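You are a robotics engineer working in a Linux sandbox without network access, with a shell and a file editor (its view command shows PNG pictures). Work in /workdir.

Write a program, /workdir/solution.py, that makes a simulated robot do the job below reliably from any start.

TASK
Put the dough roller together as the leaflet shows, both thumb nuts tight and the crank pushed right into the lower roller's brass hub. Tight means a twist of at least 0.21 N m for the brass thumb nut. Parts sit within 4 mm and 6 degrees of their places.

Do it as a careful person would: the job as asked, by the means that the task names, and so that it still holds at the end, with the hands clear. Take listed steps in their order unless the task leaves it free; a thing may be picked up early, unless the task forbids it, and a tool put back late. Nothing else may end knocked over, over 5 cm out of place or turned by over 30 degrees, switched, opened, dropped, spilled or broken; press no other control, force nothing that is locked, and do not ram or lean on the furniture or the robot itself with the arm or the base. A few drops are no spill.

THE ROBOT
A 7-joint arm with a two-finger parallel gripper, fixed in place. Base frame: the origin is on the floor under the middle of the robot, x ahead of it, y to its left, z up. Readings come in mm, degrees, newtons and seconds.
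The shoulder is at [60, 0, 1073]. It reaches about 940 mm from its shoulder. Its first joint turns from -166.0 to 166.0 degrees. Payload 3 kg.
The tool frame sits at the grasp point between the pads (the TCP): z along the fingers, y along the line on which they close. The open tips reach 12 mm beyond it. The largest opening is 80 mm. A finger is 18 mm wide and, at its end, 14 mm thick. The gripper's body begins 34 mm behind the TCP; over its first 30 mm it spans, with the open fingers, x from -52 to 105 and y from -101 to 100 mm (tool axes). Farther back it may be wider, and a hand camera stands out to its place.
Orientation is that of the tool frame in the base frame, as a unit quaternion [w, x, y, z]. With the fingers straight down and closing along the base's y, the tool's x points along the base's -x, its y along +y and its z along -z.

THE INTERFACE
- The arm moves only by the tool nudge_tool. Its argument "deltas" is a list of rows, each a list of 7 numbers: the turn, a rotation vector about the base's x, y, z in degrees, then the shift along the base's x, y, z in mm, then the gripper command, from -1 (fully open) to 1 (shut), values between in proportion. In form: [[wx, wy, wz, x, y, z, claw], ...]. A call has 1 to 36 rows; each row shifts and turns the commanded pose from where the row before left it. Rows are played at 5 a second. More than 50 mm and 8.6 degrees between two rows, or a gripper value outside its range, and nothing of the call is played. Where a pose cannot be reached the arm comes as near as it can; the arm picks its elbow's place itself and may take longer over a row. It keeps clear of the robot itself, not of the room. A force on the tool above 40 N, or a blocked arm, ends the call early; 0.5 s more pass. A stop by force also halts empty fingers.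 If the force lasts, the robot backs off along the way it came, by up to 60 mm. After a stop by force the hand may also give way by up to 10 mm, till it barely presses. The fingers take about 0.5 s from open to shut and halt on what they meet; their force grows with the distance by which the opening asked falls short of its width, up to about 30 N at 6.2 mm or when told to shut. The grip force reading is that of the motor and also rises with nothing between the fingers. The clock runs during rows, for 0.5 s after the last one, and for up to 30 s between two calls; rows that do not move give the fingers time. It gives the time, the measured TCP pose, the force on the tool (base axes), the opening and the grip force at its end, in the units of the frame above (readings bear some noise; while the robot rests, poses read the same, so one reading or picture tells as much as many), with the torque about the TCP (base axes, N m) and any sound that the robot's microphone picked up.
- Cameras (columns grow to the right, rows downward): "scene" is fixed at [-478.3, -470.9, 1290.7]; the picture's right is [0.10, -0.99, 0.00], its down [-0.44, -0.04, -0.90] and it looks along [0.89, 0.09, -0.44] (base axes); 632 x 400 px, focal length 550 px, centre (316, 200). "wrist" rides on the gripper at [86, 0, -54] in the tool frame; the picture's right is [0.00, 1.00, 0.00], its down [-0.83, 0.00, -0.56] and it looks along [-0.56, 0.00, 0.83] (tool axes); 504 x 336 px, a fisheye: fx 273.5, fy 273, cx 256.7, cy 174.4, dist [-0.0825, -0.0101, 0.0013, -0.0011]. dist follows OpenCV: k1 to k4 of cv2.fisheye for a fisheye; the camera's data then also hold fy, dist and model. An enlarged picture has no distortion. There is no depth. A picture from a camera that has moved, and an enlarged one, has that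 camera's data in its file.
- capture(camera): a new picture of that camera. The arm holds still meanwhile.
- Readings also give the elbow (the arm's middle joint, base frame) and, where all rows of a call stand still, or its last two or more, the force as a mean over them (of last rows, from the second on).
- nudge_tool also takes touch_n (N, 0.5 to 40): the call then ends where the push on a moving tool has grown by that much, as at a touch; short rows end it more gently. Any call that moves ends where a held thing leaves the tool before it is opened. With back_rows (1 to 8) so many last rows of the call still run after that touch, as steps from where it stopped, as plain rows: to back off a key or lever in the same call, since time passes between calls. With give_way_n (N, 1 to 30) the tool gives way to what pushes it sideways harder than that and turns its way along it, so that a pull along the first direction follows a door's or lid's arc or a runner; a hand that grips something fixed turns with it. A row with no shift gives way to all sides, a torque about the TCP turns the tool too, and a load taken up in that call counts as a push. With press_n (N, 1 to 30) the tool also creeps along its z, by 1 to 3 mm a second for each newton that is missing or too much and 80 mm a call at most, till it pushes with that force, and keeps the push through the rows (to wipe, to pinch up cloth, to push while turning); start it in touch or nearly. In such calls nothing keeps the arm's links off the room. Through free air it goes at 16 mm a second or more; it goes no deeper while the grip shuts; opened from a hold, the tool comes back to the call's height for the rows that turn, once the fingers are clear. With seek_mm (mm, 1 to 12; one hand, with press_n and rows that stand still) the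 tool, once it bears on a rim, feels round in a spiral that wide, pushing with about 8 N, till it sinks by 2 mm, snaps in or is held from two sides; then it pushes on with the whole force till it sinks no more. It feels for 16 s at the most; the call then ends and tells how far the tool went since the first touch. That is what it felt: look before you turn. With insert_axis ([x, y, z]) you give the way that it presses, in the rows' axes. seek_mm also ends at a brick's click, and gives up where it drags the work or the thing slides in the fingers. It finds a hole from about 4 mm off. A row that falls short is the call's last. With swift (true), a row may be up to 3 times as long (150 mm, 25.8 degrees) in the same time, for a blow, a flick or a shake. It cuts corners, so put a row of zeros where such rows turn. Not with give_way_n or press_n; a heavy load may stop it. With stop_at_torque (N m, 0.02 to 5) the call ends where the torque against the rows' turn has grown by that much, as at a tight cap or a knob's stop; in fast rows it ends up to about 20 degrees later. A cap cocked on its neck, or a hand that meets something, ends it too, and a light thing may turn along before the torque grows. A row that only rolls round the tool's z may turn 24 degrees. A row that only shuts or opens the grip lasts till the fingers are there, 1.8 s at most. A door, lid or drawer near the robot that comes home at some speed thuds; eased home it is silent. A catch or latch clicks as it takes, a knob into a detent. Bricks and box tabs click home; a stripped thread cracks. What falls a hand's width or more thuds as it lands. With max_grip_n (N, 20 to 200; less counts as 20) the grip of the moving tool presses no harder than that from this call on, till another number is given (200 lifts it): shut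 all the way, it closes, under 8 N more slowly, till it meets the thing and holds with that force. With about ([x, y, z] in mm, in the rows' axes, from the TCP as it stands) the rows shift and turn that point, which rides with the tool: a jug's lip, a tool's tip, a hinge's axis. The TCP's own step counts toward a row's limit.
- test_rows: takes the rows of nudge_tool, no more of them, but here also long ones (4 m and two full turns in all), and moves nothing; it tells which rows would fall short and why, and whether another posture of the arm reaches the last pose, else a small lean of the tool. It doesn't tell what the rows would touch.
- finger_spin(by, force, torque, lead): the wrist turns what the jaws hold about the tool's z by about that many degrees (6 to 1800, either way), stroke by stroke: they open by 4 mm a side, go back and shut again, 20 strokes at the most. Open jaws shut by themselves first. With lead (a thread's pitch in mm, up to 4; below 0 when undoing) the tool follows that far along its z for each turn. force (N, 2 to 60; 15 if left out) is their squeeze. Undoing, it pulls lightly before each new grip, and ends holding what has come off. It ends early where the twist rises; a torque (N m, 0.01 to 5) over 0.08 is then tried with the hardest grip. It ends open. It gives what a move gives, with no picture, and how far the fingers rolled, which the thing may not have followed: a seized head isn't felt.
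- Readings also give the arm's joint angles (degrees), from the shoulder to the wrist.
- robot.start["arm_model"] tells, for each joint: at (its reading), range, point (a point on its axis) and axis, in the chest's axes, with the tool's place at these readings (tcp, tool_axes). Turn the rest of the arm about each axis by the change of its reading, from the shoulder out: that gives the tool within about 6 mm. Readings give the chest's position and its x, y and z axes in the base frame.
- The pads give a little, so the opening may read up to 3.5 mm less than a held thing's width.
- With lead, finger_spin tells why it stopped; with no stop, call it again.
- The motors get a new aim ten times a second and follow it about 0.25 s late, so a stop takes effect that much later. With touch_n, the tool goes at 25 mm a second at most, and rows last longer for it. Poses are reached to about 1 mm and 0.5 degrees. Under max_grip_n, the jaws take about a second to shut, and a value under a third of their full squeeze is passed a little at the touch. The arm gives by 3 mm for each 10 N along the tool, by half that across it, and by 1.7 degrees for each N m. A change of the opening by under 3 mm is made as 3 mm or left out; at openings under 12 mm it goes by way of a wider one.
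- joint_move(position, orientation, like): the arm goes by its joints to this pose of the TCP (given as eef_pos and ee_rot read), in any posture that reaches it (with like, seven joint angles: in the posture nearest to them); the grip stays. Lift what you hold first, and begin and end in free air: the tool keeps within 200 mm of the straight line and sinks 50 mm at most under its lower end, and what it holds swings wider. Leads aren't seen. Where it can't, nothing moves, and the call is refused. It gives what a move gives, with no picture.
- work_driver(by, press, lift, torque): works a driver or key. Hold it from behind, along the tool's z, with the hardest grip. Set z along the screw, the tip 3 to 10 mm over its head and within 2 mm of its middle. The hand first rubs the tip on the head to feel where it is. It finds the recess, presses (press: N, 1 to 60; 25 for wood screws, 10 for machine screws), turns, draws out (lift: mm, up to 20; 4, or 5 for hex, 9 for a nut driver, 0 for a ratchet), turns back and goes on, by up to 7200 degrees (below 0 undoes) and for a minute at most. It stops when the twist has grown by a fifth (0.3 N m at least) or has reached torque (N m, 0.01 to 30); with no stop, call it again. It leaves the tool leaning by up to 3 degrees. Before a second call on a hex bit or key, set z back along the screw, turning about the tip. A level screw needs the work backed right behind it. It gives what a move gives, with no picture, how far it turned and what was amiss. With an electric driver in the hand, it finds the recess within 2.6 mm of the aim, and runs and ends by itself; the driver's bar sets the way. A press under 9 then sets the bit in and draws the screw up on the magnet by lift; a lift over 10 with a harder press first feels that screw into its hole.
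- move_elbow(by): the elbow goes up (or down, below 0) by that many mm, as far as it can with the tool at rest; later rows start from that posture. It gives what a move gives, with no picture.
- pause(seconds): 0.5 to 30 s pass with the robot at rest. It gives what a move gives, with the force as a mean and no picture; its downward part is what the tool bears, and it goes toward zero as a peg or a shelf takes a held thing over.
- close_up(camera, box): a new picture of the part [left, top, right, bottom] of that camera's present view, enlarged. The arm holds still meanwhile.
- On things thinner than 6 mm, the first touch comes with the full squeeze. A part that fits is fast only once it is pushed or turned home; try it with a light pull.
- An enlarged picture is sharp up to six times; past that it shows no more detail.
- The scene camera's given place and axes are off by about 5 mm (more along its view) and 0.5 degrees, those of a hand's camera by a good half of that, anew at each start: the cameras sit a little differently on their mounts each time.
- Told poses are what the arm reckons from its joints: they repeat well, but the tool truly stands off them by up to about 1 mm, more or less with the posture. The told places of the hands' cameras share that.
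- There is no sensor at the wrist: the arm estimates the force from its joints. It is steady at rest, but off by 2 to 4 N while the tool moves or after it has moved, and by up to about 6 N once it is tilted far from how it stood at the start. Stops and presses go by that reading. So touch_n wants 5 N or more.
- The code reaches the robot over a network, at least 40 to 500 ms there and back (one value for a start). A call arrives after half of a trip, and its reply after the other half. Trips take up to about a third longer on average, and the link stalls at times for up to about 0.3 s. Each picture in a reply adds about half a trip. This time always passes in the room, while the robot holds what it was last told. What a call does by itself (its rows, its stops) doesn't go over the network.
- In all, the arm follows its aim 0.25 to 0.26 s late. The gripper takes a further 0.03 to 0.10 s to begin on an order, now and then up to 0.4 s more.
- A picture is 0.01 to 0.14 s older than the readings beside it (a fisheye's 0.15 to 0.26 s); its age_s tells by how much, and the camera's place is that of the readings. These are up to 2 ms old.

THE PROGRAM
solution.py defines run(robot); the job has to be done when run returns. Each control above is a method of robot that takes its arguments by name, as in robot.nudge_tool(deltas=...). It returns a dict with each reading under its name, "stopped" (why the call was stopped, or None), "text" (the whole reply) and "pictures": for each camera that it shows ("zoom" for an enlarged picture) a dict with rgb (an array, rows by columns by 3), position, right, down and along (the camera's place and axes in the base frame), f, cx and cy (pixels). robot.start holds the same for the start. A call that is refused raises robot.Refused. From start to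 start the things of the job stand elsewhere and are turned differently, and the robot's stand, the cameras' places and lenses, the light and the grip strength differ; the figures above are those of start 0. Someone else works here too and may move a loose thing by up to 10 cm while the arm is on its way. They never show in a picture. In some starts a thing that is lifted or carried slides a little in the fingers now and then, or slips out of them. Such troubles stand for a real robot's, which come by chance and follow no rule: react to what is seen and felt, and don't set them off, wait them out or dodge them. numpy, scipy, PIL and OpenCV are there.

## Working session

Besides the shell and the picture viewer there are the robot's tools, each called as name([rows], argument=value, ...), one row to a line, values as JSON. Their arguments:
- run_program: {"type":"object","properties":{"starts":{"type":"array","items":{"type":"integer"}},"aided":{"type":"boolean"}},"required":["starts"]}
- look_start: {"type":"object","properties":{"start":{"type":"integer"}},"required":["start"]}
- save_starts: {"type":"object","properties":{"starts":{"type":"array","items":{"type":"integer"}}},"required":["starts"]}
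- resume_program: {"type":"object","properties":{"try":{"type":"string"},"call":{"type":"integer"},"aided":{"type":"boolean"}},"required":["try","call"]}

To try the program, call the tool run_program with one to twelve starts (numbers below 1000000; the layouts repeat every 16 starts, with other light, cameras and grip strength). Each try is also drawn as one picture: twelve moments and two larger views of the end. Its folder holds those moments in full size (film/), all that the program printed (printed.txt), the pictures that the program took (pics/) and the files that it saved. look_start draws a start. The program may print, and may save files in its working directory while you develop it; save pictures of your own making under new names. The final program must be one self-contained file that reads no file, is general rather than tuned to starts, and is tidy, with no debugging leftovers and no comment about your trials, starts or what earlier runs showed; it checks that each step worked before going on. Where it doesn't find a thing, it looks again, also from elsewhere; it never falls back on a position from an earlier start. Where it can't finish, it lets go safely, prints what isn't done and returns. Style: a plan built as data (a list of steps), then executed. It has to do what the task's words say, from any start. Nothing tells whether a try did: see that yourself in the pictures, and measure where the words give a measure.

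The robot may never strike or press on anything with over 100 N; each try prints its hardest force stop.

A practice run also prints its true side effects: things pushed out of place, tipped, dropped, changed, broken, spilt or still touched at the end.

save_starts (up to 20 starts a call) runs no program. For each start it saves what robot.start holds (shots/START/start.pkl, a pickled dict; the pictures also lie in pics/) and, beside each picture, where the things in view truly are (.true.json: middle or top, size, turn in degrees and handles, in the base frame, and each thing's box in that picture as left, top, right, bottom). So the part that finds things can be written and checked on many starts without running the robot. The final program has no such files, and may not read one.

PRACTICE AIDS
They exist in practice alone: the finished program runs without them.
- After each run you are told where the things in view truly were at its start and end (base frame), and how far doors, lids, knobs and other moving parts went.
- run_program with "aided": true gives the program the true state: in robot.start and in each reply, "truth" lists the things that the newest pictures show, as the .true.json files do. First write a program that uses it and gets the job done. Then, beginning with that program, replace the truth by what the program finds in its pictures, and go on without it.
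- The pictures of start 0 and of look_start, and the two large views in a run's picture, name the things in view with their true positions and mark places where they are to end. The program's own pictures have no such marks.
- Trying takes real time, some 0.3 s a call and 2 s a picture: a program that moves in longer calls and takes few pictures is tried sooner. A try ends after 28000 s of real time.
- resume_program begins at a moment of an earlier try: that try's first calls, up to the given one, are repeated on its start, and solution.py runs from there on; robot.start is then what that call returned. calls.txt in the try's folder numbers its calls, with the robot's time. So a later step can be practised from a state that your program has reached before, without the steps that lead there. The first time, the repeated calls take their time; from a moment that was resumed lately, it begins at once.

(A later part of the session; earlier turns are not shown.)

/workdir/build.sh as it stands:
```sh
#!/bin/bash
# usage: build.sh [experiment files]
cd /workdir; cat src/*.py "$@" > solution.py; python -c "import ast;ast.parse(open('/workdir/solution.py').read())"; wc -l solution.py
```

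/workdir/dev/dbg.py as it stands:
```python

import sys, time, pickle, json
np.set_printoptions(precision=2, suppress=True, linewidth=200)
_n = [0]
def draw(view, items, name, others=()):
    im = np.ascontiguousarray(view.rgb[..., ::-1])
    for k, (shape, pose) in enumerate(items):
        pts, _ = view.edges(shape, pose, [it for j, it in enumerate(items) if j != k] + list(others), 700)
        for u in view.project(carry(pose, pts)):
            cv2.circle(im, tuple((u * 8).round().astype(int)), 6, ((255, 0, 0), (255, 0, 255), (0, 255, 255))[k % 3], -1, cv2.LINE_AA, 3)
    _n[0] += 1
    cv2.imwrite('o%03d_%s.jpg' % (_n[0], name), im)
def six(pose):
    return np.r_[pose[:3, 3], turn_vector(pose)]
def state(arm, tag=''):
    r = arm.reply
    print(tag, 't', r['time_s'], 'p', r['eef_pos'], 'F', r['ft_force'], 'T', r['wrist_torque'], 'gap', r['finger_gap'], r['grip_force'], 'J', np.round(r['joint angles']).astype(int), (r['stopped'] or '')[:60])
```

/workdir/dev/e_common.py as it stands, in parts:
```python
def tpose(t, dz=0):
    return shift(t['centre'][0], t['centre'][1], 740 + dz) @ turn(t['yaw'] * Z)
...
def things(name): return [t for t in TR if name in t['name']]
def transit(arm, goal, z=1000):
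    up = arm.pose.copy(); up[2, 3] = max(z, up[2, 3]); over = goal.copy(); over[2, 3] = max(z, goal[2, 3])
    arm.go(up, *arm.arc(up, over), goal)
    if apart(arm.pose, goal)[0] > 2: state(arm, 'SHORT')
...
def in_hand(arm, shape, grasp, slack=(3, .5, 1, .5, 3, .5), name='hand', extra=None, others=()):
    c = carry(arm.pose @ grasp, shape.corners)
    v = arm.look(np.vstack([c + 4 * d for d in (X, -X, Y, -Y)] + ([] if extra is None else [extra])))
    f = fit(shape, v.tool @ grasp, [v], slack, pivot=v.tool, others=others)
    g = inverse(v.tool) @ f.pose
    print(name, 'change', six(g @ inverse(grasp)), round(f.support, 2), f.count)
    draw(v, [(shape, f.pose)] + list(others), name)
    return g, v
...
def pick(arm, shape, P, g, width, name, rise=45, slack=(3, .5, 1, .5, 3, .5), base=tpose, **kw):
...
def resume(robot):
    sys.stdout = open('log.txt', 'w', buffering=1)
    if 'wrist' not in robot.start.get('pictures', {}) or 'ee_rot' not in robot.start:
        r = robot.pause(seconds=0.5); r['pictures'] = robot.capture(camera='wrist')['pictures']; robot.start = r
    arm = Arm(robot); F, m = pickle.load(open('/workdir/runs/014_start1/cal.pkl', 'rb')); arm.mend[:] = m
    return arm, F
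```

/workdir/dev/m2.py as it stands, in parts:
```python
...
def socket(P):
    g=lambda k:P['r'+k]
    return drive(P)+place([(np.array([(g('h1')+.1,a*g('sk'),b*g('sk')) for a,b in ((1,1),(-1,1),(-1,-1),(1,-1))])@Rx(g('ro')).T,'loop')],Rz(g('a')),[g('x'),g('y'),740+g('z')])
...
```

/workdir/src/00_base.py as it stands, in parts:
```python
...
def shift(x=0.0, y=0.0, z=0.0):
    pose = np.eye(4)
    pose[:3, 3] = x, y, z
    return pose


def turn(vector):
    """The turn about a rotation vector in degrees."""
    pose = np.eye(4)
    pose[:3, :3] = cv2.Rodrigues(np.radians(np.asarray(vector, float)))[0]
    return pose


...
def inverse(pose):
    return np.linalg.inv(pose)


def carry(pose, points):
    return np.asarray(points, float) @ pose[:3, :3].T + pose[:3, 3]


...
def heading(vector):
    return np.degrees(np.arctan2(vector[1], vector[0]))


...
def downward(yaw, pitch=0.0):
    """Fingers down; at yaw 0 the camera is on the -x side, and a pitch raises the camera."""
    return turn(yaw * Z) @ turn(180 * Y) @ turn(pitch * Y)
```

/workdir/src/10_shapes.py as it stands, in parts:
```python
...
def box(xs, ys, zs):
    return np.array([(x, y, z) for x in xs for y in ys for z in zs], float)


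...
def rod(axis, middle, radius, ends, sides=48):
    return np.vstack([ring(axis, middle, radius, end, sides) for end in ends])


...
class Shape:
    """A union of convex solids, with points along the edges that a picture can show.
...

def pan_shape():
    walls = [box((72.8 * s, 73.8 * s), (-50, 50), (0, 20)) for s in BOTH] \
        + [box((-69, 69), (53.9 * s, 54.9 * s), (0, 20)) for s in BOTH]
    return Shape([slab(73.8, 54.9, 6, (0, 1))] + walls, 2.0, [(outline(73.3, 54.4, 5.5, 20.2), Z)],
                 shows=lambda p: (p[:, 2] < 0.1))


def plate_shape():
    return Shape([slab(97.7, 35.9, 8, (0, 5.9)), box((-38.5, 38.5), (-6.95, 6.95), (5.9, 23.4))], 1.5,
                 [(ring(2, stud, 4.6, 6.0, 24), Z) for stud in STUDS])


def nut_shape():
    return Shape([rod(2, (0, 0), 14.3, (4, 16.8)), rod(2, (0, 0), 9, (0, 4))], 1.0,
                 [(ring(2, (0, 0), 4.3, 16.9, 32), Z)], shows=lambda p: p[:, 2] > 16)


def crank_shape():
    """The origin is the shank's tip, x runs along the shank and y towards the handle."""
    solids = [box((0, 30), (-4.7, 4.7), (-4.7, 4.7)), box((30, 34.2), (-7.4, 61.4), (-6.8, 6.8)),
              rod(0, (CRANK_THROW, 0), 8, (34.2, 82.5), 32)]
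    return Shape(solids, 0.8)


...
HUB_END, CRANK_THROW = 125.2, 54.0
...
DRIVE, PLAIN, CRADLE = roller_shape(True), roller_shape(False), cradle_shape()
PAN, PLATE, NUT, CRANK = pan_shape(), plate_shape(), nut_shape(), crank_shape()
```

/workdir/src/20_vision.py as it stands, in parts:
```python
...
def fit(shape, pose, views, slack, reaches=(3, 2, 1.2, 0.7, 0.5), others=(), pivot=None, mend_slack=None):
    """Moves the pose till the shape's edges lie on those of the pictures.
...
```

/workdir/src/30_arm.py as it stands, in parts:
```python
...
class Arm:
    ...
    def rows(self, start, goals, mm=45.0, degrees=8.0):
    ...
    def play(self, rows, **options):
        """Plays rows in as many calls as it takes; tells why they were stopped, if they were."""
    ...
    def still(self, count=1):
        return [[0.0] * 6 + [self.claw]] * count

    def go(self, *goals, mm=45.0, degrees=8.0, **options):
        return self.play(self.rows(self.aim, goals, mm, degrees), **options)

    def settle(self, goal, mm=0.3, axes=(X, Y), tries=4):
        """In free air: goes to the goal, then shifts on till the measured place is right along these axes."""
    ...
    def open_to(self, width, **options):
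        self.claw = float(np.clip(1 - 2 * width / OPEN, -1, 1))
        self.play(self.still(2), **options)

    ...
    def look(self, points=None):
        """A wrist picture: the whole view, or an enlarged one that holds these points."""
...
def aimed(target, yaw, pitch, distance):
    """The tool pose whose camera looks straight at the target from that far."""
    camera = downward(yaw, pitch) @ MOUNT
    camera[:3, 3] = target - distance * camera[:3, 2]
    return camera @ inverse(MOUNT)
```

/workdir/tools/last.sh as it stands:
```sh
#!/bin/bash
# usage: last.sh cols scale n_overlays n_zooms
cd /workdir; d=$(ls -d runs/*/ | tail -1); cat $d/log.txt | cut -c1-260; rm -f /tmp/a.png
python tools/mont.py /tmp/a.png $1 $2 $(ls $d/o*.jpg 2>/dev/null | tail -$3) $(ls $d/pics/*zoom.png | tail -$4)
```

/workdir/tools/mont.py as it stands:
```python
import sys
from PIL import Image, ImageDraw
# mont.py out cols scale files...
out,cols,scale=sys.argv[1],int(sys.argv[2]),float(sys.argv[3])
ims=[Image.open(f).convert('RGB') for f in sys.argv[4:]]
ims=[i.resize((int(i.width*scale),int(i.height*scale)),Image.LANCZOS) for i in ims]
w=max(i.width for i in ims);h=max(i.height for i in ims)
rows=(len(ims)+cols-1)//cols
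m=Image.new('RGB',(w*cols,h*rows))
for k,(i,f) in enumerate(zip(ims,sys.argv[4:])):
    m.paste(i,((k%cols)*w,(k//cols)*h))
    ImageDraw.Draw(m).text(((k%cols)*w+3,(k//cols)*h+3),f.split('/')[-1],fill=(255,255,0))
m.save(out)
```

```bash
cd /workdir; tools/last.sh 4 0.6 2 2 | grep -v "^shut\|^lifted\|^at\|^ t"; tail -5 $(ls -d runs/*/ | tail -1)/printed.txt; tail -1 $(ls -d runs/*/ | tail -1)/calls.txt
```

```text
nut [439.88  13.55 739.77  -0.     0.02   2.14] 1.0 130
hand change [-0.92 -0.06  0.06 -0.02 -0.03 -0.  ] 0.97 107
hand change [-0.09  0.03  0.13 -0.02  0.25 -0.  ] 0.99 107
frame change [ 0.3  -0.3  -0.01  0.01 -0.01  0.07] 0.26 500
 above [-0.03  0.22 17.09  0.12 -0.21  0.09]
 down [ 0.05  0.16  7.19  0.12 -0.21  0.2 ]
spin 900 0.08 831.0 8 None [-0.07, 0.22, 0.07] real 73 []
spin 900 0.08 900.0 8 None [0.21, 0.13, 0.07] real 128 []
spin 108.26452463704459 0.08 108.0 2 None [-0.04, 0.22, 0.07] real 39 []
height [ 0.03 -0.34  0.49  0.16  0.02 -0.  ] 0.97401464
    {'centre': [489.0, 361.0, 916.0], 'yaw': -26.0, 'tilt': 0, 'foot_top_z': [908.0, 925.0]}
    {'centre': [403.0, 381.0, 913.0], 'yaw': -31.0, 'tilt': 0, 'foot_top_z': [901.0, 925.0]}
nut [507.43 -19.24 739.78   0.     0.02  -2.32] 1.0 130
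hand change [-0.68 -0.23  0.22  0.03 -0.04  0.  ] 0.96 109
hand change [-0.1  -0.03  0.09  0.04  0.1  -0.  ] 0.99 109
frame change [ 1.44 -0.14  0.14  0.   -0.02  0.06] 0.46 459
 above [ 0.49 -0.32 17.55 -0.1  -0.02 -0.23]
 down [ 0.67 -0.01  7.65  0.   -0.06 -0.23]
spin 900 0.08 900.0 6 None [0.0, -0.03, -0.02] real 67 []
spin 900 0.08 681.0 8 None [-0.16, 0.11, -0.02] real 85 []
spin 391.87102297190404 0.08 392.0 4 None [-0.26, 0.09, -0.05] real 51 []
height [-0.12 -0.38  0.26  0.11 -0.15 -0.  ] 0.99020714
    {'centre': [489.0, 361.0, 916.0], 'yaw': -25.0, 'tilt': 0, 'foot_top_z': [908.0, 925.0]}
    {'centre': [316.0, 402.0, 916.0], 'yaw': -87.0, 'tilt': 0, 'foot_top_z': [907.0, 924.0]}
    {'centre': [403.0, 381.0, 913.0], 'yaw': -30.0, 'tilt': 0, 'foot_top_z': [901.0, 925.0]}
height [-0.05 -0.05  0.31  0.07 -0.06 -0.  ] 0.9678313
spin 720 0.1 362.0 6 the twist at the wrist rose to the torque asked for [0.03, 0.12, -0.11] real 88 []
    {'centre': [489.0, 361.0, 915.0], 'yaw': -38.0, 'tilt': 0, 'foot_top_z': [906.0, 923.0]}
    {'centre': [316.0, 402.0, 916.0], 'yaw': -87.0, 'tilt': 0, 'foot_top_z': [907.0, 924.0]}
    {'centre': [403.0, 382.0, 913.0], 'yaw': -30.0, 'tilt': 1, 'foot_top_z': [900.0, 926.0]}
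height [-0.13 -0.47  0.23  0.14 -0.16 -0.  ] 0.9913915
spin 720 0.3 235.0 3 the twist at the wrist rose to the torque asked for [-0.13, 0.06, 0.01] real 52 []
    {'centre': [489.0, 361.0, 915.0], 'yaw': -37.0, 'tilt': 0, 'foot_top_z': [906.0, 923.0]}
    {'centre': [316.0, 402.0, 915.0], 'yaw': 72.0, 'tilt': 0, 'foot_top_z': [907.0, 924.0]}
    {'centre': [403.0, 381.0, 913.0], 'yaw': -30.0, 'tilt': 0, 'foot_top_z': [900.0, 925.0]}
height [-0.12 -0.21 -1.33  0.13 -0.13 -0.  ] 0.959656
spin 720 0.3 12.0 2 the twist at the wrist rose to the torque asked for [0.03, -0.19, -0.06] real 21 []
    {'centre': [489.0, 361.0, 915.0], 'yaw': -44.0, 'tilt': 0, 'foot_top_z': [906.0, 923.0]}
    {'centre': [316.0, 402.0, 915.0], 'yaw': 72.0, 'tilt': 0, 'foot_top_z': [907.0, 924.0]}
    {'centre': [403.0, 381.0, 913.0], 'yaw': -30.0, 'tilt': 0, 'foot_top_z': [900.0, 925.0]}
height [-0.19 -0.48 -0.36  0.17 -0.21 -0.  ] 0.9495487
spin 720 0.3 12.0 2 the twist at the wrist rose to the torque asked for [0.13, 0.09, 0.1] real 21 []
    {'centre': [489.0, 361.0, 915.0], 'yaw': -44.0, 'tilt': 0, 'foot_top_z': [906.0, 923.0]}
    {'centre': [316.0, 402.0, 915.0], 'yaw': 71.0, 'tilt': 0, 'foot_top_z': [907.0, 924.0]}
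    {'centre': [403.0, 381.0, 913.0], 'yaw': -30.0, 'tilt': 0, 'foot_top_z': [900.0, 925.0]}
height [-0.14 -0.11 -1.04  0.09 -0.16 -0.  ] 0.96186113
height [-0.17 -0.43 -0.55  0.15 -0.18 -0.  ] 0.9452861
363 879.7 s close_up
```

```bash
cd /workdir; python - <<'E'
p='src/10_shapes.py'; s=open(p).read()
s=s.replace('''def pan_shape():''','''def socket_shape():
    """The hub alone, with the origin in the mouth of its square socket."""
    mouth = np.array([(0.05, 5.1 * a, 5.1 * b) for a, b in ((1, 1), (-1, 1), (-1, -1), (1, -1))])
    return Shape([rod(0, (0, 0), 11.3, (99.5 - HUB_END, 0))], 0.5, [(mouth, X)])


def pan_shape():''')
s=s.replace("PAN, PLATE, NUT, CRANK = pan_shape(), plate_shape(), nut_shape(), crank_shape()","PAN, PLATE, NUT = pan_shape(), plate_shape(), nut_shape()\nCRANK, SOCKET = crank_shape(), socket_shape()")
open(p,'w').write(s)
E
cat > dev/e4.py <<'E'

def run(robot):
    arm, F = resume(robot); arm.open_to(80)
    H = F @ shift(HUB_END, 0, 90); views = []
    for yaw, pitch, d in ((160, -20, 170), (200, -20, 170)):
        transit(arm, aimed(H[:3, 3], heading(F[:3, 0]) + yaw, pitch, d), 980); state(arm)
        views.append(arm.look(carry(H, box((-28, 5), (-15, 15), (-15, 15)))))
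    f = max((fit(SOCKET, H @ turn(a * X), views, (2, 1, 1, 10, .3, .3)) for a in range(-45, 45, 15)), key=lambda f: f.support)
    print('socket', six(inverse(H) @ f.pose), f.support); H = f.pose
    for v in views: draw(v, [(SOCKET, H)], 'socket')
    base = lambda t: tpose(t) @ shift(-42, -27, 8)
    G = pick(arm, CRANK, base(things('crank')[0]), shift(52, 54, 5) @ downward(180), 36, 'crank', base=base, slack=(2, .5, 1, 3, 3, 1))
    seat = inverse(F) @ H
    at = lambda x: H @ shift(x) @ inverse(G)
    transit(arm, at(15), 990)
    G, v = in_hand(arm, CRANK, G, (1, .5, 1, 2, 2, 1), extra=carry(H, box((-28, 5), (-15, 15), (-15, 15))), others=[(SOCKET, H)])
    arm.settle(at(3), axes=(H[:3, 1], H[:3, 2]))
    def show(tag):
        print(tag, six(inverse(H) @ arm.pose @ G), 'F', H[:3, :3].T @ arm.reply.get('mean force', arm.force), 'T', H[:3, :3].T @ arm.reply['wrist_torque'], (arm.reply['stopped'] or '')[:50], [l for l in arm.reply['text'].split('\n') if 'heard' in l])
    def pic():
        arm.look(carry(H, box((-28, 45), (-15, 25), (-15, 15))))
    arm.play(arm.still(3)); show('before'); pic()
    arm.go(shift(*(-32 * H[:3, 0])) @ arm.aim, touch_n=7, mm=2); show('touch'); pic()
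    for k in range(8):
        arm.play(arm.rows(arm.aim, [shift(*(-1.5 * H[:3, 0])) @ arm.aim]) + arm.still(3)); show('step')
        if np.linalg.norm(arm.reply['mean force']) > 22: break
    pic()
    arm.open_to(36); show('open'); pic()
    arm.go(shift(z=60) @ arm.pose); pic()
    robot.pause(seconds=5); pic()
    for t in robot.capture(camera='wrist')['truth']:
        if t['name'][:5] in ('crank', 'drive', 'dough'): print({k: v for k, v in t.items() if k not in ('box',)})
E
./build.sh dev/dbg.py dev/e_common.py dev/e4.py
```

```text
650 solution.py
```

resume_program(try="014_start1", call=262, aided=true)

```text
start 1: the program ran to its end; ended at 435 s after 47 calls; force stops 0; side effects: none; picture: runs/018_start1/film.png
truly, at the start (base frame, mm): dough roller frame middle [403.0, 382.0, 831.0], turned -31.0 degrees; steel flour pan middle [628.0, 249.0, 750.0], turned -11.0 degrees; cream bearing block middle [252.0, 303.0, 763.0], turned 172.0 degrees; cream bearing block middle [154.0, 306.0, 763.0], turned 19.0 degrees; cream bearing block middle [293.0, 260.0, 763.0], turned 80.0 degrees; cream bearing block middle [58.0, 414.0, 763.0], turned 143.0 degrees; black pressure pad middle [191.0, 405.0, 748.0], turned 71.0 degrees; black pressure pad middle [108.0, 462.0, 748.0], turned 67.0 degrees; drive roller middle [227.0, 581.0, 768.0], turned -57.0 degrees; plain roller middle [282.0, 633.0, 768.0], turned -57.0 degrees; green bridge plate middle [527.0, 152.0, 752.0], turned -45.0 degrees; crank with a red handle middle [364.0, 167.0, 748.0], turned -67.0 degrees; brass thumb nut middle [440.0, 14.0, 748.0], turned -27.0 degrees; brass thumb nut middle [507.0, -19.0, 748.0], turned 44.0 degrees; wooden roller cradle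 middle [250.0, 612.0, 755.0], turned -57.0 degrees; leaflet middle [611.0, 585.0, 873.0], turned -52.0 degrees
truly, at the end (base frame, mm): dough roller frame middle [403.0, 382.0, 831.0], turned -31.0 degrees; steel flour pan middle [401.0, 382.0, 773.0], turned -31.0 degrees; cream bearing block middle [476.0, 339.0, 861.0], turned 149.0 degrees; cream bearing block middle [329.0, 426.0, 814.0], turned -31.0 degrees; cream bearing block middle [329.0, 425.0, 861.0], turned -31.0 degrees; cream bearing block middle [476.0, 339.0, 814.0], turned 149.0 degrees; black pressure pad middle [476.0, 339.0, 893.0], turned -31.0 degrees; black pressure pad middle [329.0, 426.0, 893.0], turned -31.0 degrees; drive roller middle [412.0, 376.0, 830.0], turned -31.0 degrees; plain roller middle [404.0, 381.0, 877.0], turned -31.0 degrees; green bridge plate middle [402.0, 382.0, 913.0], turned -31.0 degrees; crank with a red handle middle [523.0, 308.0, 802.0], turned -32.0 degrees; brass thumb nut middle [440.0, 14.0, 748.0], turned -27.0 degrees; brass thumb nut middle [507.0, -19.0, 748.0], turned 44.0 degrees; leaflet middle [611.0, 585.0, 873.0], turned -52.0 degrees; wooden roller cradle middle [251.0, 612.0, 755.0], turned -56.0 degrees
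```

```bash
cd /workdir; tools/last.sh 4 0.7 6 6 | grep -v "^shut\|^lifted\|^at"; tail -5 $(ls -d runs/*/ | tail -1)/printed.txt
```

```text
 t 376.0 p [536.0, 287.9, 907.9] F [-0.4, 0.0, 1.5] T [-0.07, -0.06, -0.06] gap 79.8 0.1 J [  42   18  -16  121   32   52 -125] 
 t 379.4 p [549.7, 311.7, 908.6] F [-0.1, 0.1, 1.4] T [0.09, -0.09, 0.01] gap 79.8 0.1 J [  40   26  -12  106   19   66 -152] 
socket [  0.77   0.05  -0.61 -11.04   0.06   0.02] 0.95404357
crank [322.91 194.45 747.94   0.02  -0.01 -66.81] 0.81 487
hand change [-0.89 -0.29  0.27  1.06 -1.65 -0.25] 0.92 249
hand change [ 0.08 -0.06 -0.15  0.07  0.61  0.13] 0.88 248
before [ 3.35  0.08  0.24  0.11 -0.17  0.22] F [0.15 0.72 0.59] T [ 0.01  0.01 -0.1 ]  []
touch [-26.76   0.18   0.06  -0.01  -0.22   0.44] F [6.01 1.08 0.83] T [-0.03  0.14  0.09]  []
step [-27.33  -0.04  -0.46   0.11  -0.2    0.58] F [8.34 1.94 0.47] T [-0.02  0.14  0.19]  []
step [-27.67  -0.19  -0.43   0.02  -0.35   0.68] F [10.39  2.48  0.3 ] T [-0.02  0.08  0.25]  []
step [-27.67  -0.24  -0.29   0.14  -0.34   0.93] F [13.54  3.61  0.19] T [-0.06  0.2   0.33]  []
step [-28.08  -0.13  -0.4    0.17  -0.45   0.92] F [15.2   3.95  0.06] T [-0.04  0.16  0.4 ]  []
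step [-28.71  -0.09  -0.09   0.17  -0.45   0.92] F [16.92  3.53 -0.29] T [0.05 0.09 0.42]  []
step [-29.17   0.08  -0.06   0.31  -0.53   0.92] F [21.12  5.66 -0.21] T [0.07 0.18 0.36]  []
step [-29.6    0.31   0.04   0.34  -0.63   0.8 ] F [23.69  5.97  0.26] T [0.06 0.18 0.41]  []
open [-27.8   -0.38  -0.36   0.21  -0.7    1.23] F [0.7  0.67 1.27] T [-0.13  0.02 -0.09]  []
{'name': 'dough roller frame', 'centre': [403.0, 382.0, 831.0], 'size': [224.0, 150.0, 182.0], 'yaw': -31.0, 'tilt': 0, 'foot_top_z': [740.0, 922.0]}
{'name': 'drive roller', 'centre': [412.0, 376.0, 830.0], 'size': [227.0, 45.0, 45.0], 'yaw': -31.0, 'tilt': 92, 'foot_top_z': [806.0, 853.0]}
{'name': 'crank with a red handle', 'centre': [523.0, 308.0, 802.0], 'size': [85.0, 70.0, 16.0], 'yaw': -32.0, 'tilt': 92, 'foot_top_z': [765.0, 839.0]}
```

View /tmp/a.png

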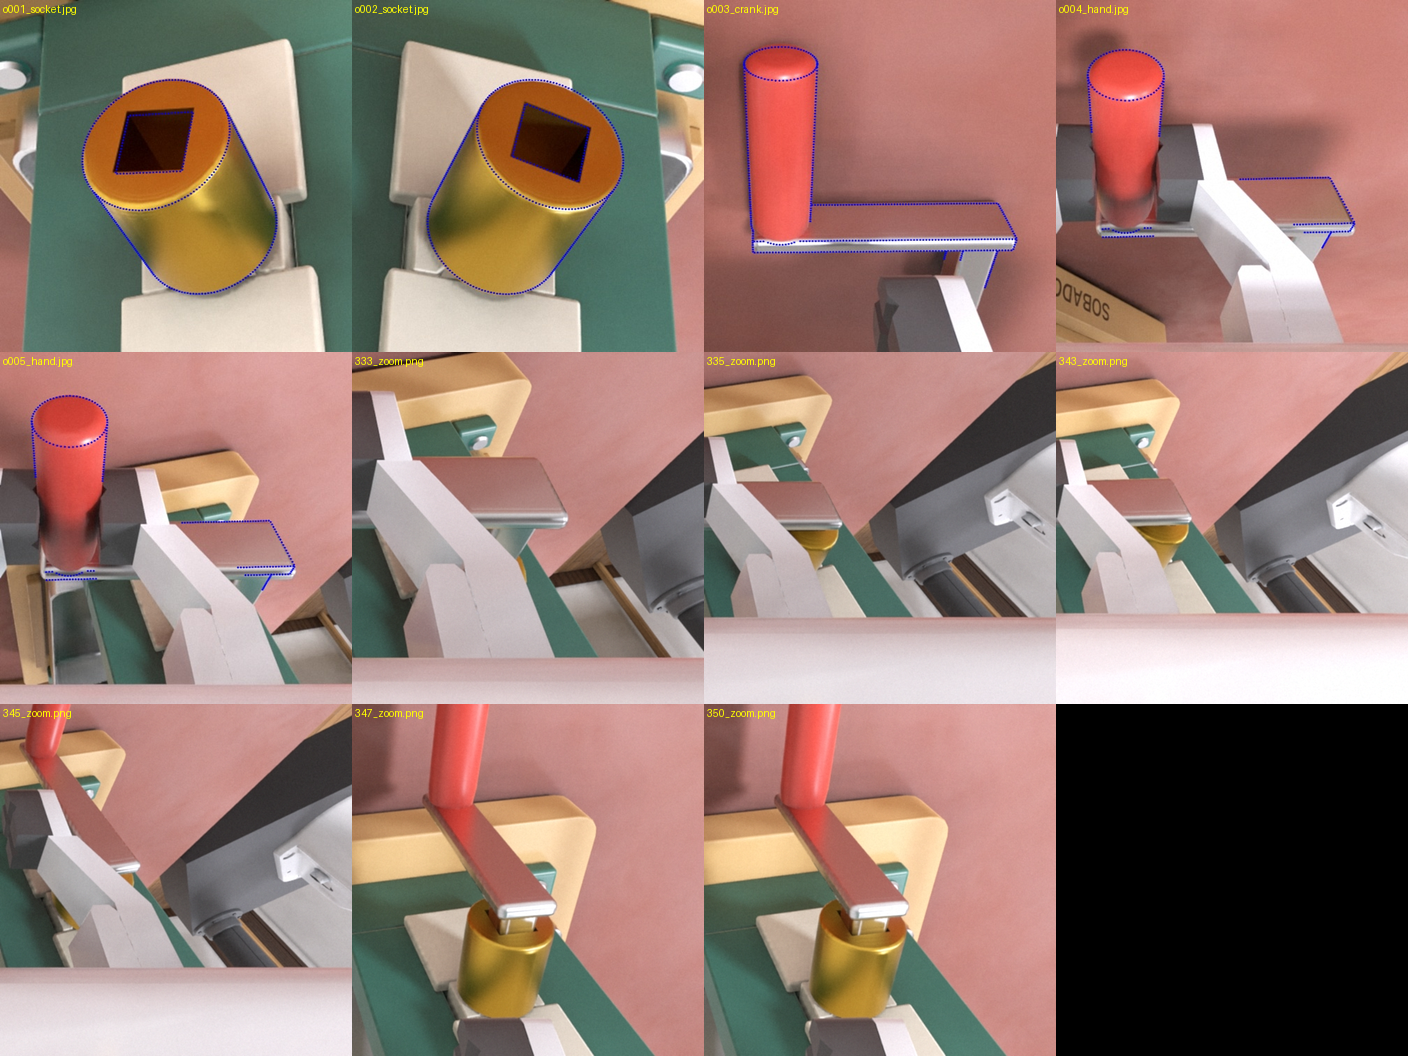

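```bash
cd /workdir; python - <<'E'
s=open('dev/e4.py').read()
a=s.index("    arm.play(arm.still(3)); show('before')")
s=s[:a]+'''    def step(d, tag):
        arm.play(arm.rows(arm.aim, [shift(*(d * H[:3, 0])) @ arm.aim]) + arm.still(3)); show(tag)
    for dy, dz, roll in ((1, 0, 0), (-1, 0, 0), (0, 1, 0), (0, -1, 0), (1.6, 0, 0), (0, 1.6, 0), (0, 0, 5), (0, 0, -9)):
        g = H @ shift(3, dy, dz) @ turn(roll * X) @ inverse(G)
        arm.go(at(6)); arm.settle(g, axes=(H[:3, 1], H[:3, 2]))
        arm.go(shift(*(-12 * H[:3, 0])) @ arm.aim, touch_n=6, mm=2); show('try %s %s %s' % (dy, dz, roll))
        arm.go(g, mm=4)
    arm.settle(at(3), axes=(H[:3, 1], H[:3, 2]))
    arm.go(shift(*(-20 * H[:3, 0])) @ arm.aim, touch_n=7, mm=2); show('touch')
    for k in range(10): step(-1.5, 'in')
    for k in range(12): step(1.5, 'out')
    arm.go(shift(*(-20 * H[:3, 0])) @ arm.aim, touch_n=28, mm=2); show('hard'); print(arm.reply['text'][:400])
    for k in range(9): step(1.5, 'out')
'''
open('dev/e5.py','w').write(s)
E
./build.sh dev/dbg.py dev/e_common.py dev/e5.py
```

```text
652 solution.py
```

resume_program(try="014_start1", call=262, aided=true)

```text
start 1: the program ran to its end; ended at 522 s after 109 calls; force stops 0; side effects: roller crank is still touched; picture: runs/019_start1/film.png
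truly, at the start (base frame, mm): dough roller frame middle [403.0, 382.0, 831.0], turned -31.0 degrees; steel flour pan middle [628.0, 249.0, 750.0], turned -11.0 degrees; cream bearing block middle [252.0, 303.0, 763.0], turned 172.0 degrees; cream bearing block middle [154.0, 306.0, 763.0], turned 19.0 degrees; cream bearing block middle [293.0, 260.0, 763.0], turned 80.0 degrees; cream bearing block middle [58.0, 414.0, 763.0], turned 143.0 degrees; black pressure pad middle [191.0, 405.0, 748.0], turned 71.0 degrees; black pressure pad middle [108.0, 462.0, 748.0], turned 67.0 degrees; drive roller middle [227.0, 581.0, 768.0], turned -57.0 degrees; plain roller middle [282.0, 633.0, 768.0], turned -57.0 degrees; green bridge plate middle [527.0, 152.0, 752.0], turned -45.0 degrees; crank with a red handle middle [364.0, 167.0, 748.0], turned -67.0 degrees; brass thumb nut middle [440.0, 14.0, 748.0], turned -27.0 degrees; brass thumb nut middle [507.0, -19.0, 748.0], turned 44.0 degrees; wooden roller cradle middle [250.0, 612.0, 755.0], turned -57.0 degrees; leaflet middle [611.0, 585.0, 873.0], turned -52.0 degrees
truly, at the end (base frame, mm): dough roller frame middle [403.0, 382.0, 831.0], turned -31.0 degrees; steel flour pan middle [401.0, 382.0, 773.0], turned -31.0 degrees; cream bearing block middle [476.0, 339.0, 861.0], turned 149.0 degrees; cream bearing block middle [329.0, 426.0, 814.0], turned -31.0 degrees; cream bearing block middle [329.0, 425.0, 861.0], turned -31.0 degrees; cream bearing block middle [476.0, 339.0, 814.0], turned 149.0 degrees; black pressure pad middle [329.0, 426.0, 893.0], turned -31.0 degrees; drive roller middle [412.0, 376.0, 830.0], turned -31.0 degrees; plain roller middle [404.0, 381.0, 877.0], turned -31.0 degrees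; green bridge plate middle [403.0, 382.0, 913.0], turned -31.0 degrees; crank with a red handle middle [544.0, 328.0, 824.0], turned -30.0 degrees; brass thumb nut middle [440.0, 14.0, 748.0], turned -27.0 degrees; brass thumb nut middle [507.0, -19.0, 748.0], turned 44.0 degrees; leaflet middle [611.0, 585.0, 873.0], turned -52.0 degrees; wooden roller cradle middle [251.0, 612.0, 755.0], turned -56.0 degrees
```

```bash
cd /workdir; d=$(ls -d runs/*/ | tail -1); grep -v "^shut\|^lifted\|^at\|^ t" $d/log.txt | sed 's/ T \[[^]]*\]//' | cut -c1-150
```

```text
socket [  0.64   0.16  -0.57 -12.13   0.03   0.1 ] 0.9540969
crank [322.76 194.41 748.02   0.01  -0.02 -66.74] 0.79 482
hand change [-1.04 -0.04  0.33  1.13 -1.65 -0.3 ] 0.9 249
hand change [ 0.08 -0.02 -0.09  0.06  0.57  0.07] 0.89 250
try 1 0 0 [-9.29  0.69  0.41  0.26 -0.02  0.25] F [ 1.32  0.39 -0.33]  []
try -1 0 0 [-9.75 -0.52  0.16 -0.07 -0.09  0.13] F [ 0.8   1.47 -0.19]  []
try 0 1 0 [-8.73  0.14  0.62  0.05 -0.05  0.02] F [ 1.57 -0.86  0.63]  []
try 0 -1 0 [-10.11   0.14  -0.3   -0.09   0.03   0.03] F [ 0.76 -0.97  1.12]  []
try 1.6 0 0 [-9.24  0.73 -0.39 -0.07 -0.09  0.13] F [ 2.5  -0.81  1.36]  []
try 0 1.6 0 [-8.84  0.46  0.85  0.22 -0.24  0.  ] F [ 2.17  0.64 -0.78]  []
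try 0 0 5 [-10.31   0.03   0.48   4.79   0.1   -0.53] F [1.19 0.17 0.86]  []
try 0 0 -9 [-4.94 -0.14  0.24 -8.54  0.08  0.43] F [1.09 0.8  1.5 ] stopped in row 7: the force on the tool changed by []
touch [-17.19   0.07   0.65  -0.32  -0.02  -0.12] F [ 1.26 -0.92  0.62]  []
in [-18.66   0.07   0.42  -0.43  -0.05  -0.13] F [0.95 0.05 0.55]  []
in [-19.79   0.14   0.77  -0.32  -0.02  -0.12] F [ 1.59  1.58 -0.85]  []
in [-22.31   0.38   0.31  -0.32  -0.02  -0.12] F [ 0.73  0.05 -0.17]  []
in [-22.89  -0.48   0.53  -0.32  -0.02  -0.12] F [ 1.92  1.03 -2.34]  []
in [-25.    -0.39   0.32  -0.43  -0.05  -0.13] F [ 1.34 -0.03  0.23]  []
in [-25.59  -0.24   0.69  -0.32  -0.02  -0.12] F [ 0.73  0.56 -0.78]  []
in [-26.94  -0.33   0.7   -0.46   0.04   0.13] F [ 2.37  0.94 -0.79]  []
in [-27.14  -0.52   0.67  -0.32  -0.05   0.24] F [ 4.86  1.31 -2.06]  []
in [-27.25  -0.55   0.59  -0.33  -0.08   0.46] F [ 7.14  1.14 -1.45]  []
in [-27.77  -0.33   0.49  -0.3   -0.18   0.34] F [ 9.78  2.91 -1.65]  []
out [-27.63  -0.28   0.53  -0.44  -0.11   0.46] F [ 7.89  0.63 -1.36]  []
out [-27.6   -0.22   0.65  -0.47   0.01   0.36] F [ 6.03  0.14 -1.03]  []
out [-27.58   0.07   0.67  -0.33  -0.03  -0.01] F [ 2.46 -0.39 -2.73]  []
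out [-26.42   0.03   0.44  -0.32  -0.02  -0.12] F [ 0.65 -0.76 -1.6 ]  []
out [-24.48  -0.11   0.41  -0.32  -0.02  -0.12] F [-0.17  1.11 -1.38]  []
out [-23.73  -0.15   0.77  -0.43  -0.04  -0.24] F [-0.41  0.11 -1.44]  []
out [-21.87  -0.24   0.59  -0.32  -0.02  -0.12] F [-0.63  0.11 -0.45]  []
out [-20.48  -0.22   0.49  -0.32  -0.02  -0.12] F [-1.37  1.31 -0.96]  []
out [-19.08  -0.39   0.35  -0.46   0.06  -0.12] F [-1.89  0.59  0.3 ]  []
out [-16.75  -0.5    0.63  -0.32  -0.02  -0.12] F [-0.53 -0.07 -0.45]  []
out [-15.55  -0.37   0.76  -0.46   0.06  -0.12] F [-1.23  0.99 -0.27]  []
out [-14.24  -0.4    0.66  -0.46   0.06  -0.12] F [-2.08 -0.3  -0.8 ]  []
hard [-27.79  -0.33   0.61  -0.03  -0.23   0.37] F [13.5   6.14 -0.82]  []
time_s: 508.1
eef_pos: [560.3, 352.0, 824.1]
ee_rot: [0.116, 0.96, -0.256, -0.02]
ft_force: [14.6, -1.8, -2.1]
wrist_torque: [0.06, -0.22, 0.27]
finger_gap: 15.0
grip_force: 35.9
joint angles: [43.9, 36.5, -8.0, 102.8, -2.1, 53.0, -111.7]
elbow: [250.9, 167.8, 1279.0]
joints allow a turn about the tool's z of: [260.0, -130.0]
chest position: [0.5, -0.1, 1073.2]
chest axes: [[1.0, 0.0, -0.0004], [0
out [-27.68  -0.35   0.69  -0.16  -0.26   0.33] F [10.5   4.58 -0.97]  []
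out [-27.65  -0.26   0.59  -0.15  -0.25   0.22] F [ 8.52  4.2  -0.78]  []
out [-27.57  -0.31   0.9   -0.32  -0.04   0.13] F [ 6.79  3.56 -0.72]  []
out [-27.62  -0.81   0.98  -0.32  -0.02  -0.12] F [ 2.9   2.22 -0.29]  []
out [-26.18  -0.8    1.    -0.47   0.05  -0.  ] F [ 0.54  0.41 -0.07]  []
out [-25.43  -0.64   0.72  -0.47   0.05  -0.  ] F [-0.04  0.57 -0.63]  []
out [-23.27  -0.74   0.6   -0.47   0.05  -0.  ] F [-1.52 -0.8   0.65]  []
out [-22.55  -0.89   0.76  -0.46   0.06  -0.12] F [-2.19 -0.9   1.52]  []
out [-20.1   -0.71   0.69  -0.46   0.06  -0.12] F [-0.78 -0.18  1.02]  []
```

```bash
cd /workdir; python - <<'E'
import pickle, json, numpy as np
d=pickle.load(open('shots/1/start.pkl','rb')); m=d['arm_model']
for k,v in m.items():
    if isinstance(v,list) and isinstance(v[0],dict):
        for j in v: print(j)
    else: print(k,v)
print(d['eef_pos'],d['ee_rot'],d['joint angles'],d['elbow'])
import glob
for s in range(16):
    T=json.load(open(glob.glob(f'runs/00[89]_start{s}/truth.json')[0]))
    f=[t for t in T if 'frame' in t['name']][0]; L=[t for t in T if 'leaf' in t['name']]
    if not L:
        L=[t for g in glob.glob(f'shots/{s}/**/*.true.json',recursive=True) for t in (lambda j: j if isinstance(j,list) else j.get('things',[]))(json.load(open(g))) if 'leaf' in t['name']]
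    if L:
        l=L[0]; a=np.radians(l['yaw']); dd=np.array(f['centre'][:2])-l['centre'][:2]
        print(s,len(T),'frame in leaflet axes',np.round([dd@[np.cos(a),np.sin(a)],dd@[-np.sin(a),np.cos(a)]]),'rel yaw',(f['yaw']-l['yaw']+180)%360-180,l['size'])
    else: print(s,len(T),'no leaflet')
E
python tools/mont.py /tmp/a.png 3 1 runs/008_start6/pics/007_wrist.png runs/009_start11/pics/007_wrist.png runs/009_start13/pics/007_wrist.png shots/6/pics/000_scene.png shots/11/pics/000_scene.png shots/1/pics/000_scene.png
```

```text
at [62.17, -4.1, 1.88, 118.79, 0.1, 65.34, 63.91]
range [[-164.0, 164.0], [-99.0, 99.0], [-164.0, 164.0], [6.0, 174.0], [-164.0, 164.0], [-33.0, 179.0], [-209.0, 119.0]]
point [[60.0, 0.0, 0.0], [60.0, 0.0, 0.0], [49.5, -20.0, 315.2], [85.5, 54.0, 321.1], [253.4, 398.6, 235.6], [253.4, 398.6, 235.6], [292.1, 477.6, 128.6]]
axis [[0.0, 0.0, 1.0], [-0.8843, 0.4669, 0.0], [-0.0334, -0.0632, 0.9974], [-0.8991, 0.4377, -0.0023], [0.3986, 0.8165, -0.4178], [-0.8988, 0.4384, -0.0008], [0.0004, -0.0009, -1.0]]
slides [False, False, False, False, False, False, False]
tcp [292.1, 477.5, 28.6]
tool_axes [[-1.0, -0.0016, -0.0004], [-0.0016, 1.0, -0.0009], [0.0004, -0.0009, -1.0]]
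[292.2, 477.5, 1101.6] [0.0, -0.001, 1.0, 0.0] [62.2, -4.1, 1.9, 118.8, 0.1, 65.3, 63.9] [85.0, 54.1, 1394.0]
0 16 frame in leaflet axes [  65. -282.] rel yaw 1.0 [420.0, 193.0, 265.0]
1 16 frame in leaflet axes [  32. -289.] rel yaw 21.0 [420.0, 193.0, 265.0]
2 16 frame in leaflet axes [ 129. -279.] rel yaw 1.0 [420.0, 193.0, 265.0]
3 16 frame in leaflet axes [ 150. -281.] rel yaw 13.0 [420.0, 193.0, 265.0]
4 16 frame in leaflet axes [  18. -265.] rel yaw -13.0 [420.0, 193.0, 265.0]
5 16 frame in leaflet axes [ -23. -343.] rel yaw 0.0 [420.0, 193.0, 265.0]
6 15 no leaflet
7 16 frame in leaflet axes [-112. -325.] rel yaw -12.0 [420.0, 193.0, 265.0]
8 16 frame in leaflet axes [  25. -330.] rel yaw 175.0 [420.0, 193.0, 265.0]
9 16 frame in leaflet axes [  19. -290.] rel yaw -17.0 [420.0, 193.0, 265.0]
10 15 no leaflet
11 16 frame in leaflet axes [  -6. -263.] rel yaw 87.0 [420.0, 193.0, 265.0]
12 16 frame in leaflet axes [ 165. -255.] rel yaw -1.0 [420.0, 193.0, 265.0]
13 16 frame in leaflet axes [  77. -246.] rel yaw -94.0 [420.0, 193.0, 265.0]
14 15 no leaflet
15 16 frame in leaflet axes [-116. -354.] rel yaw -66.0 [420.0, 193.0, 265.0]Traceback (most recent call last):
  File "/workdir/tools/mont.py", line 5, in <module>
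    ims=[Image.open(f).convert('RGB') for f in sys.argv[4:]]
         ~~~~~~~~~~^^^
    fp = builtins.open(filename, "rb")
FileNotFoundError: [Errno 2] No such file or directory: 'runs/009_start11/pics/007_wrist.png'
```

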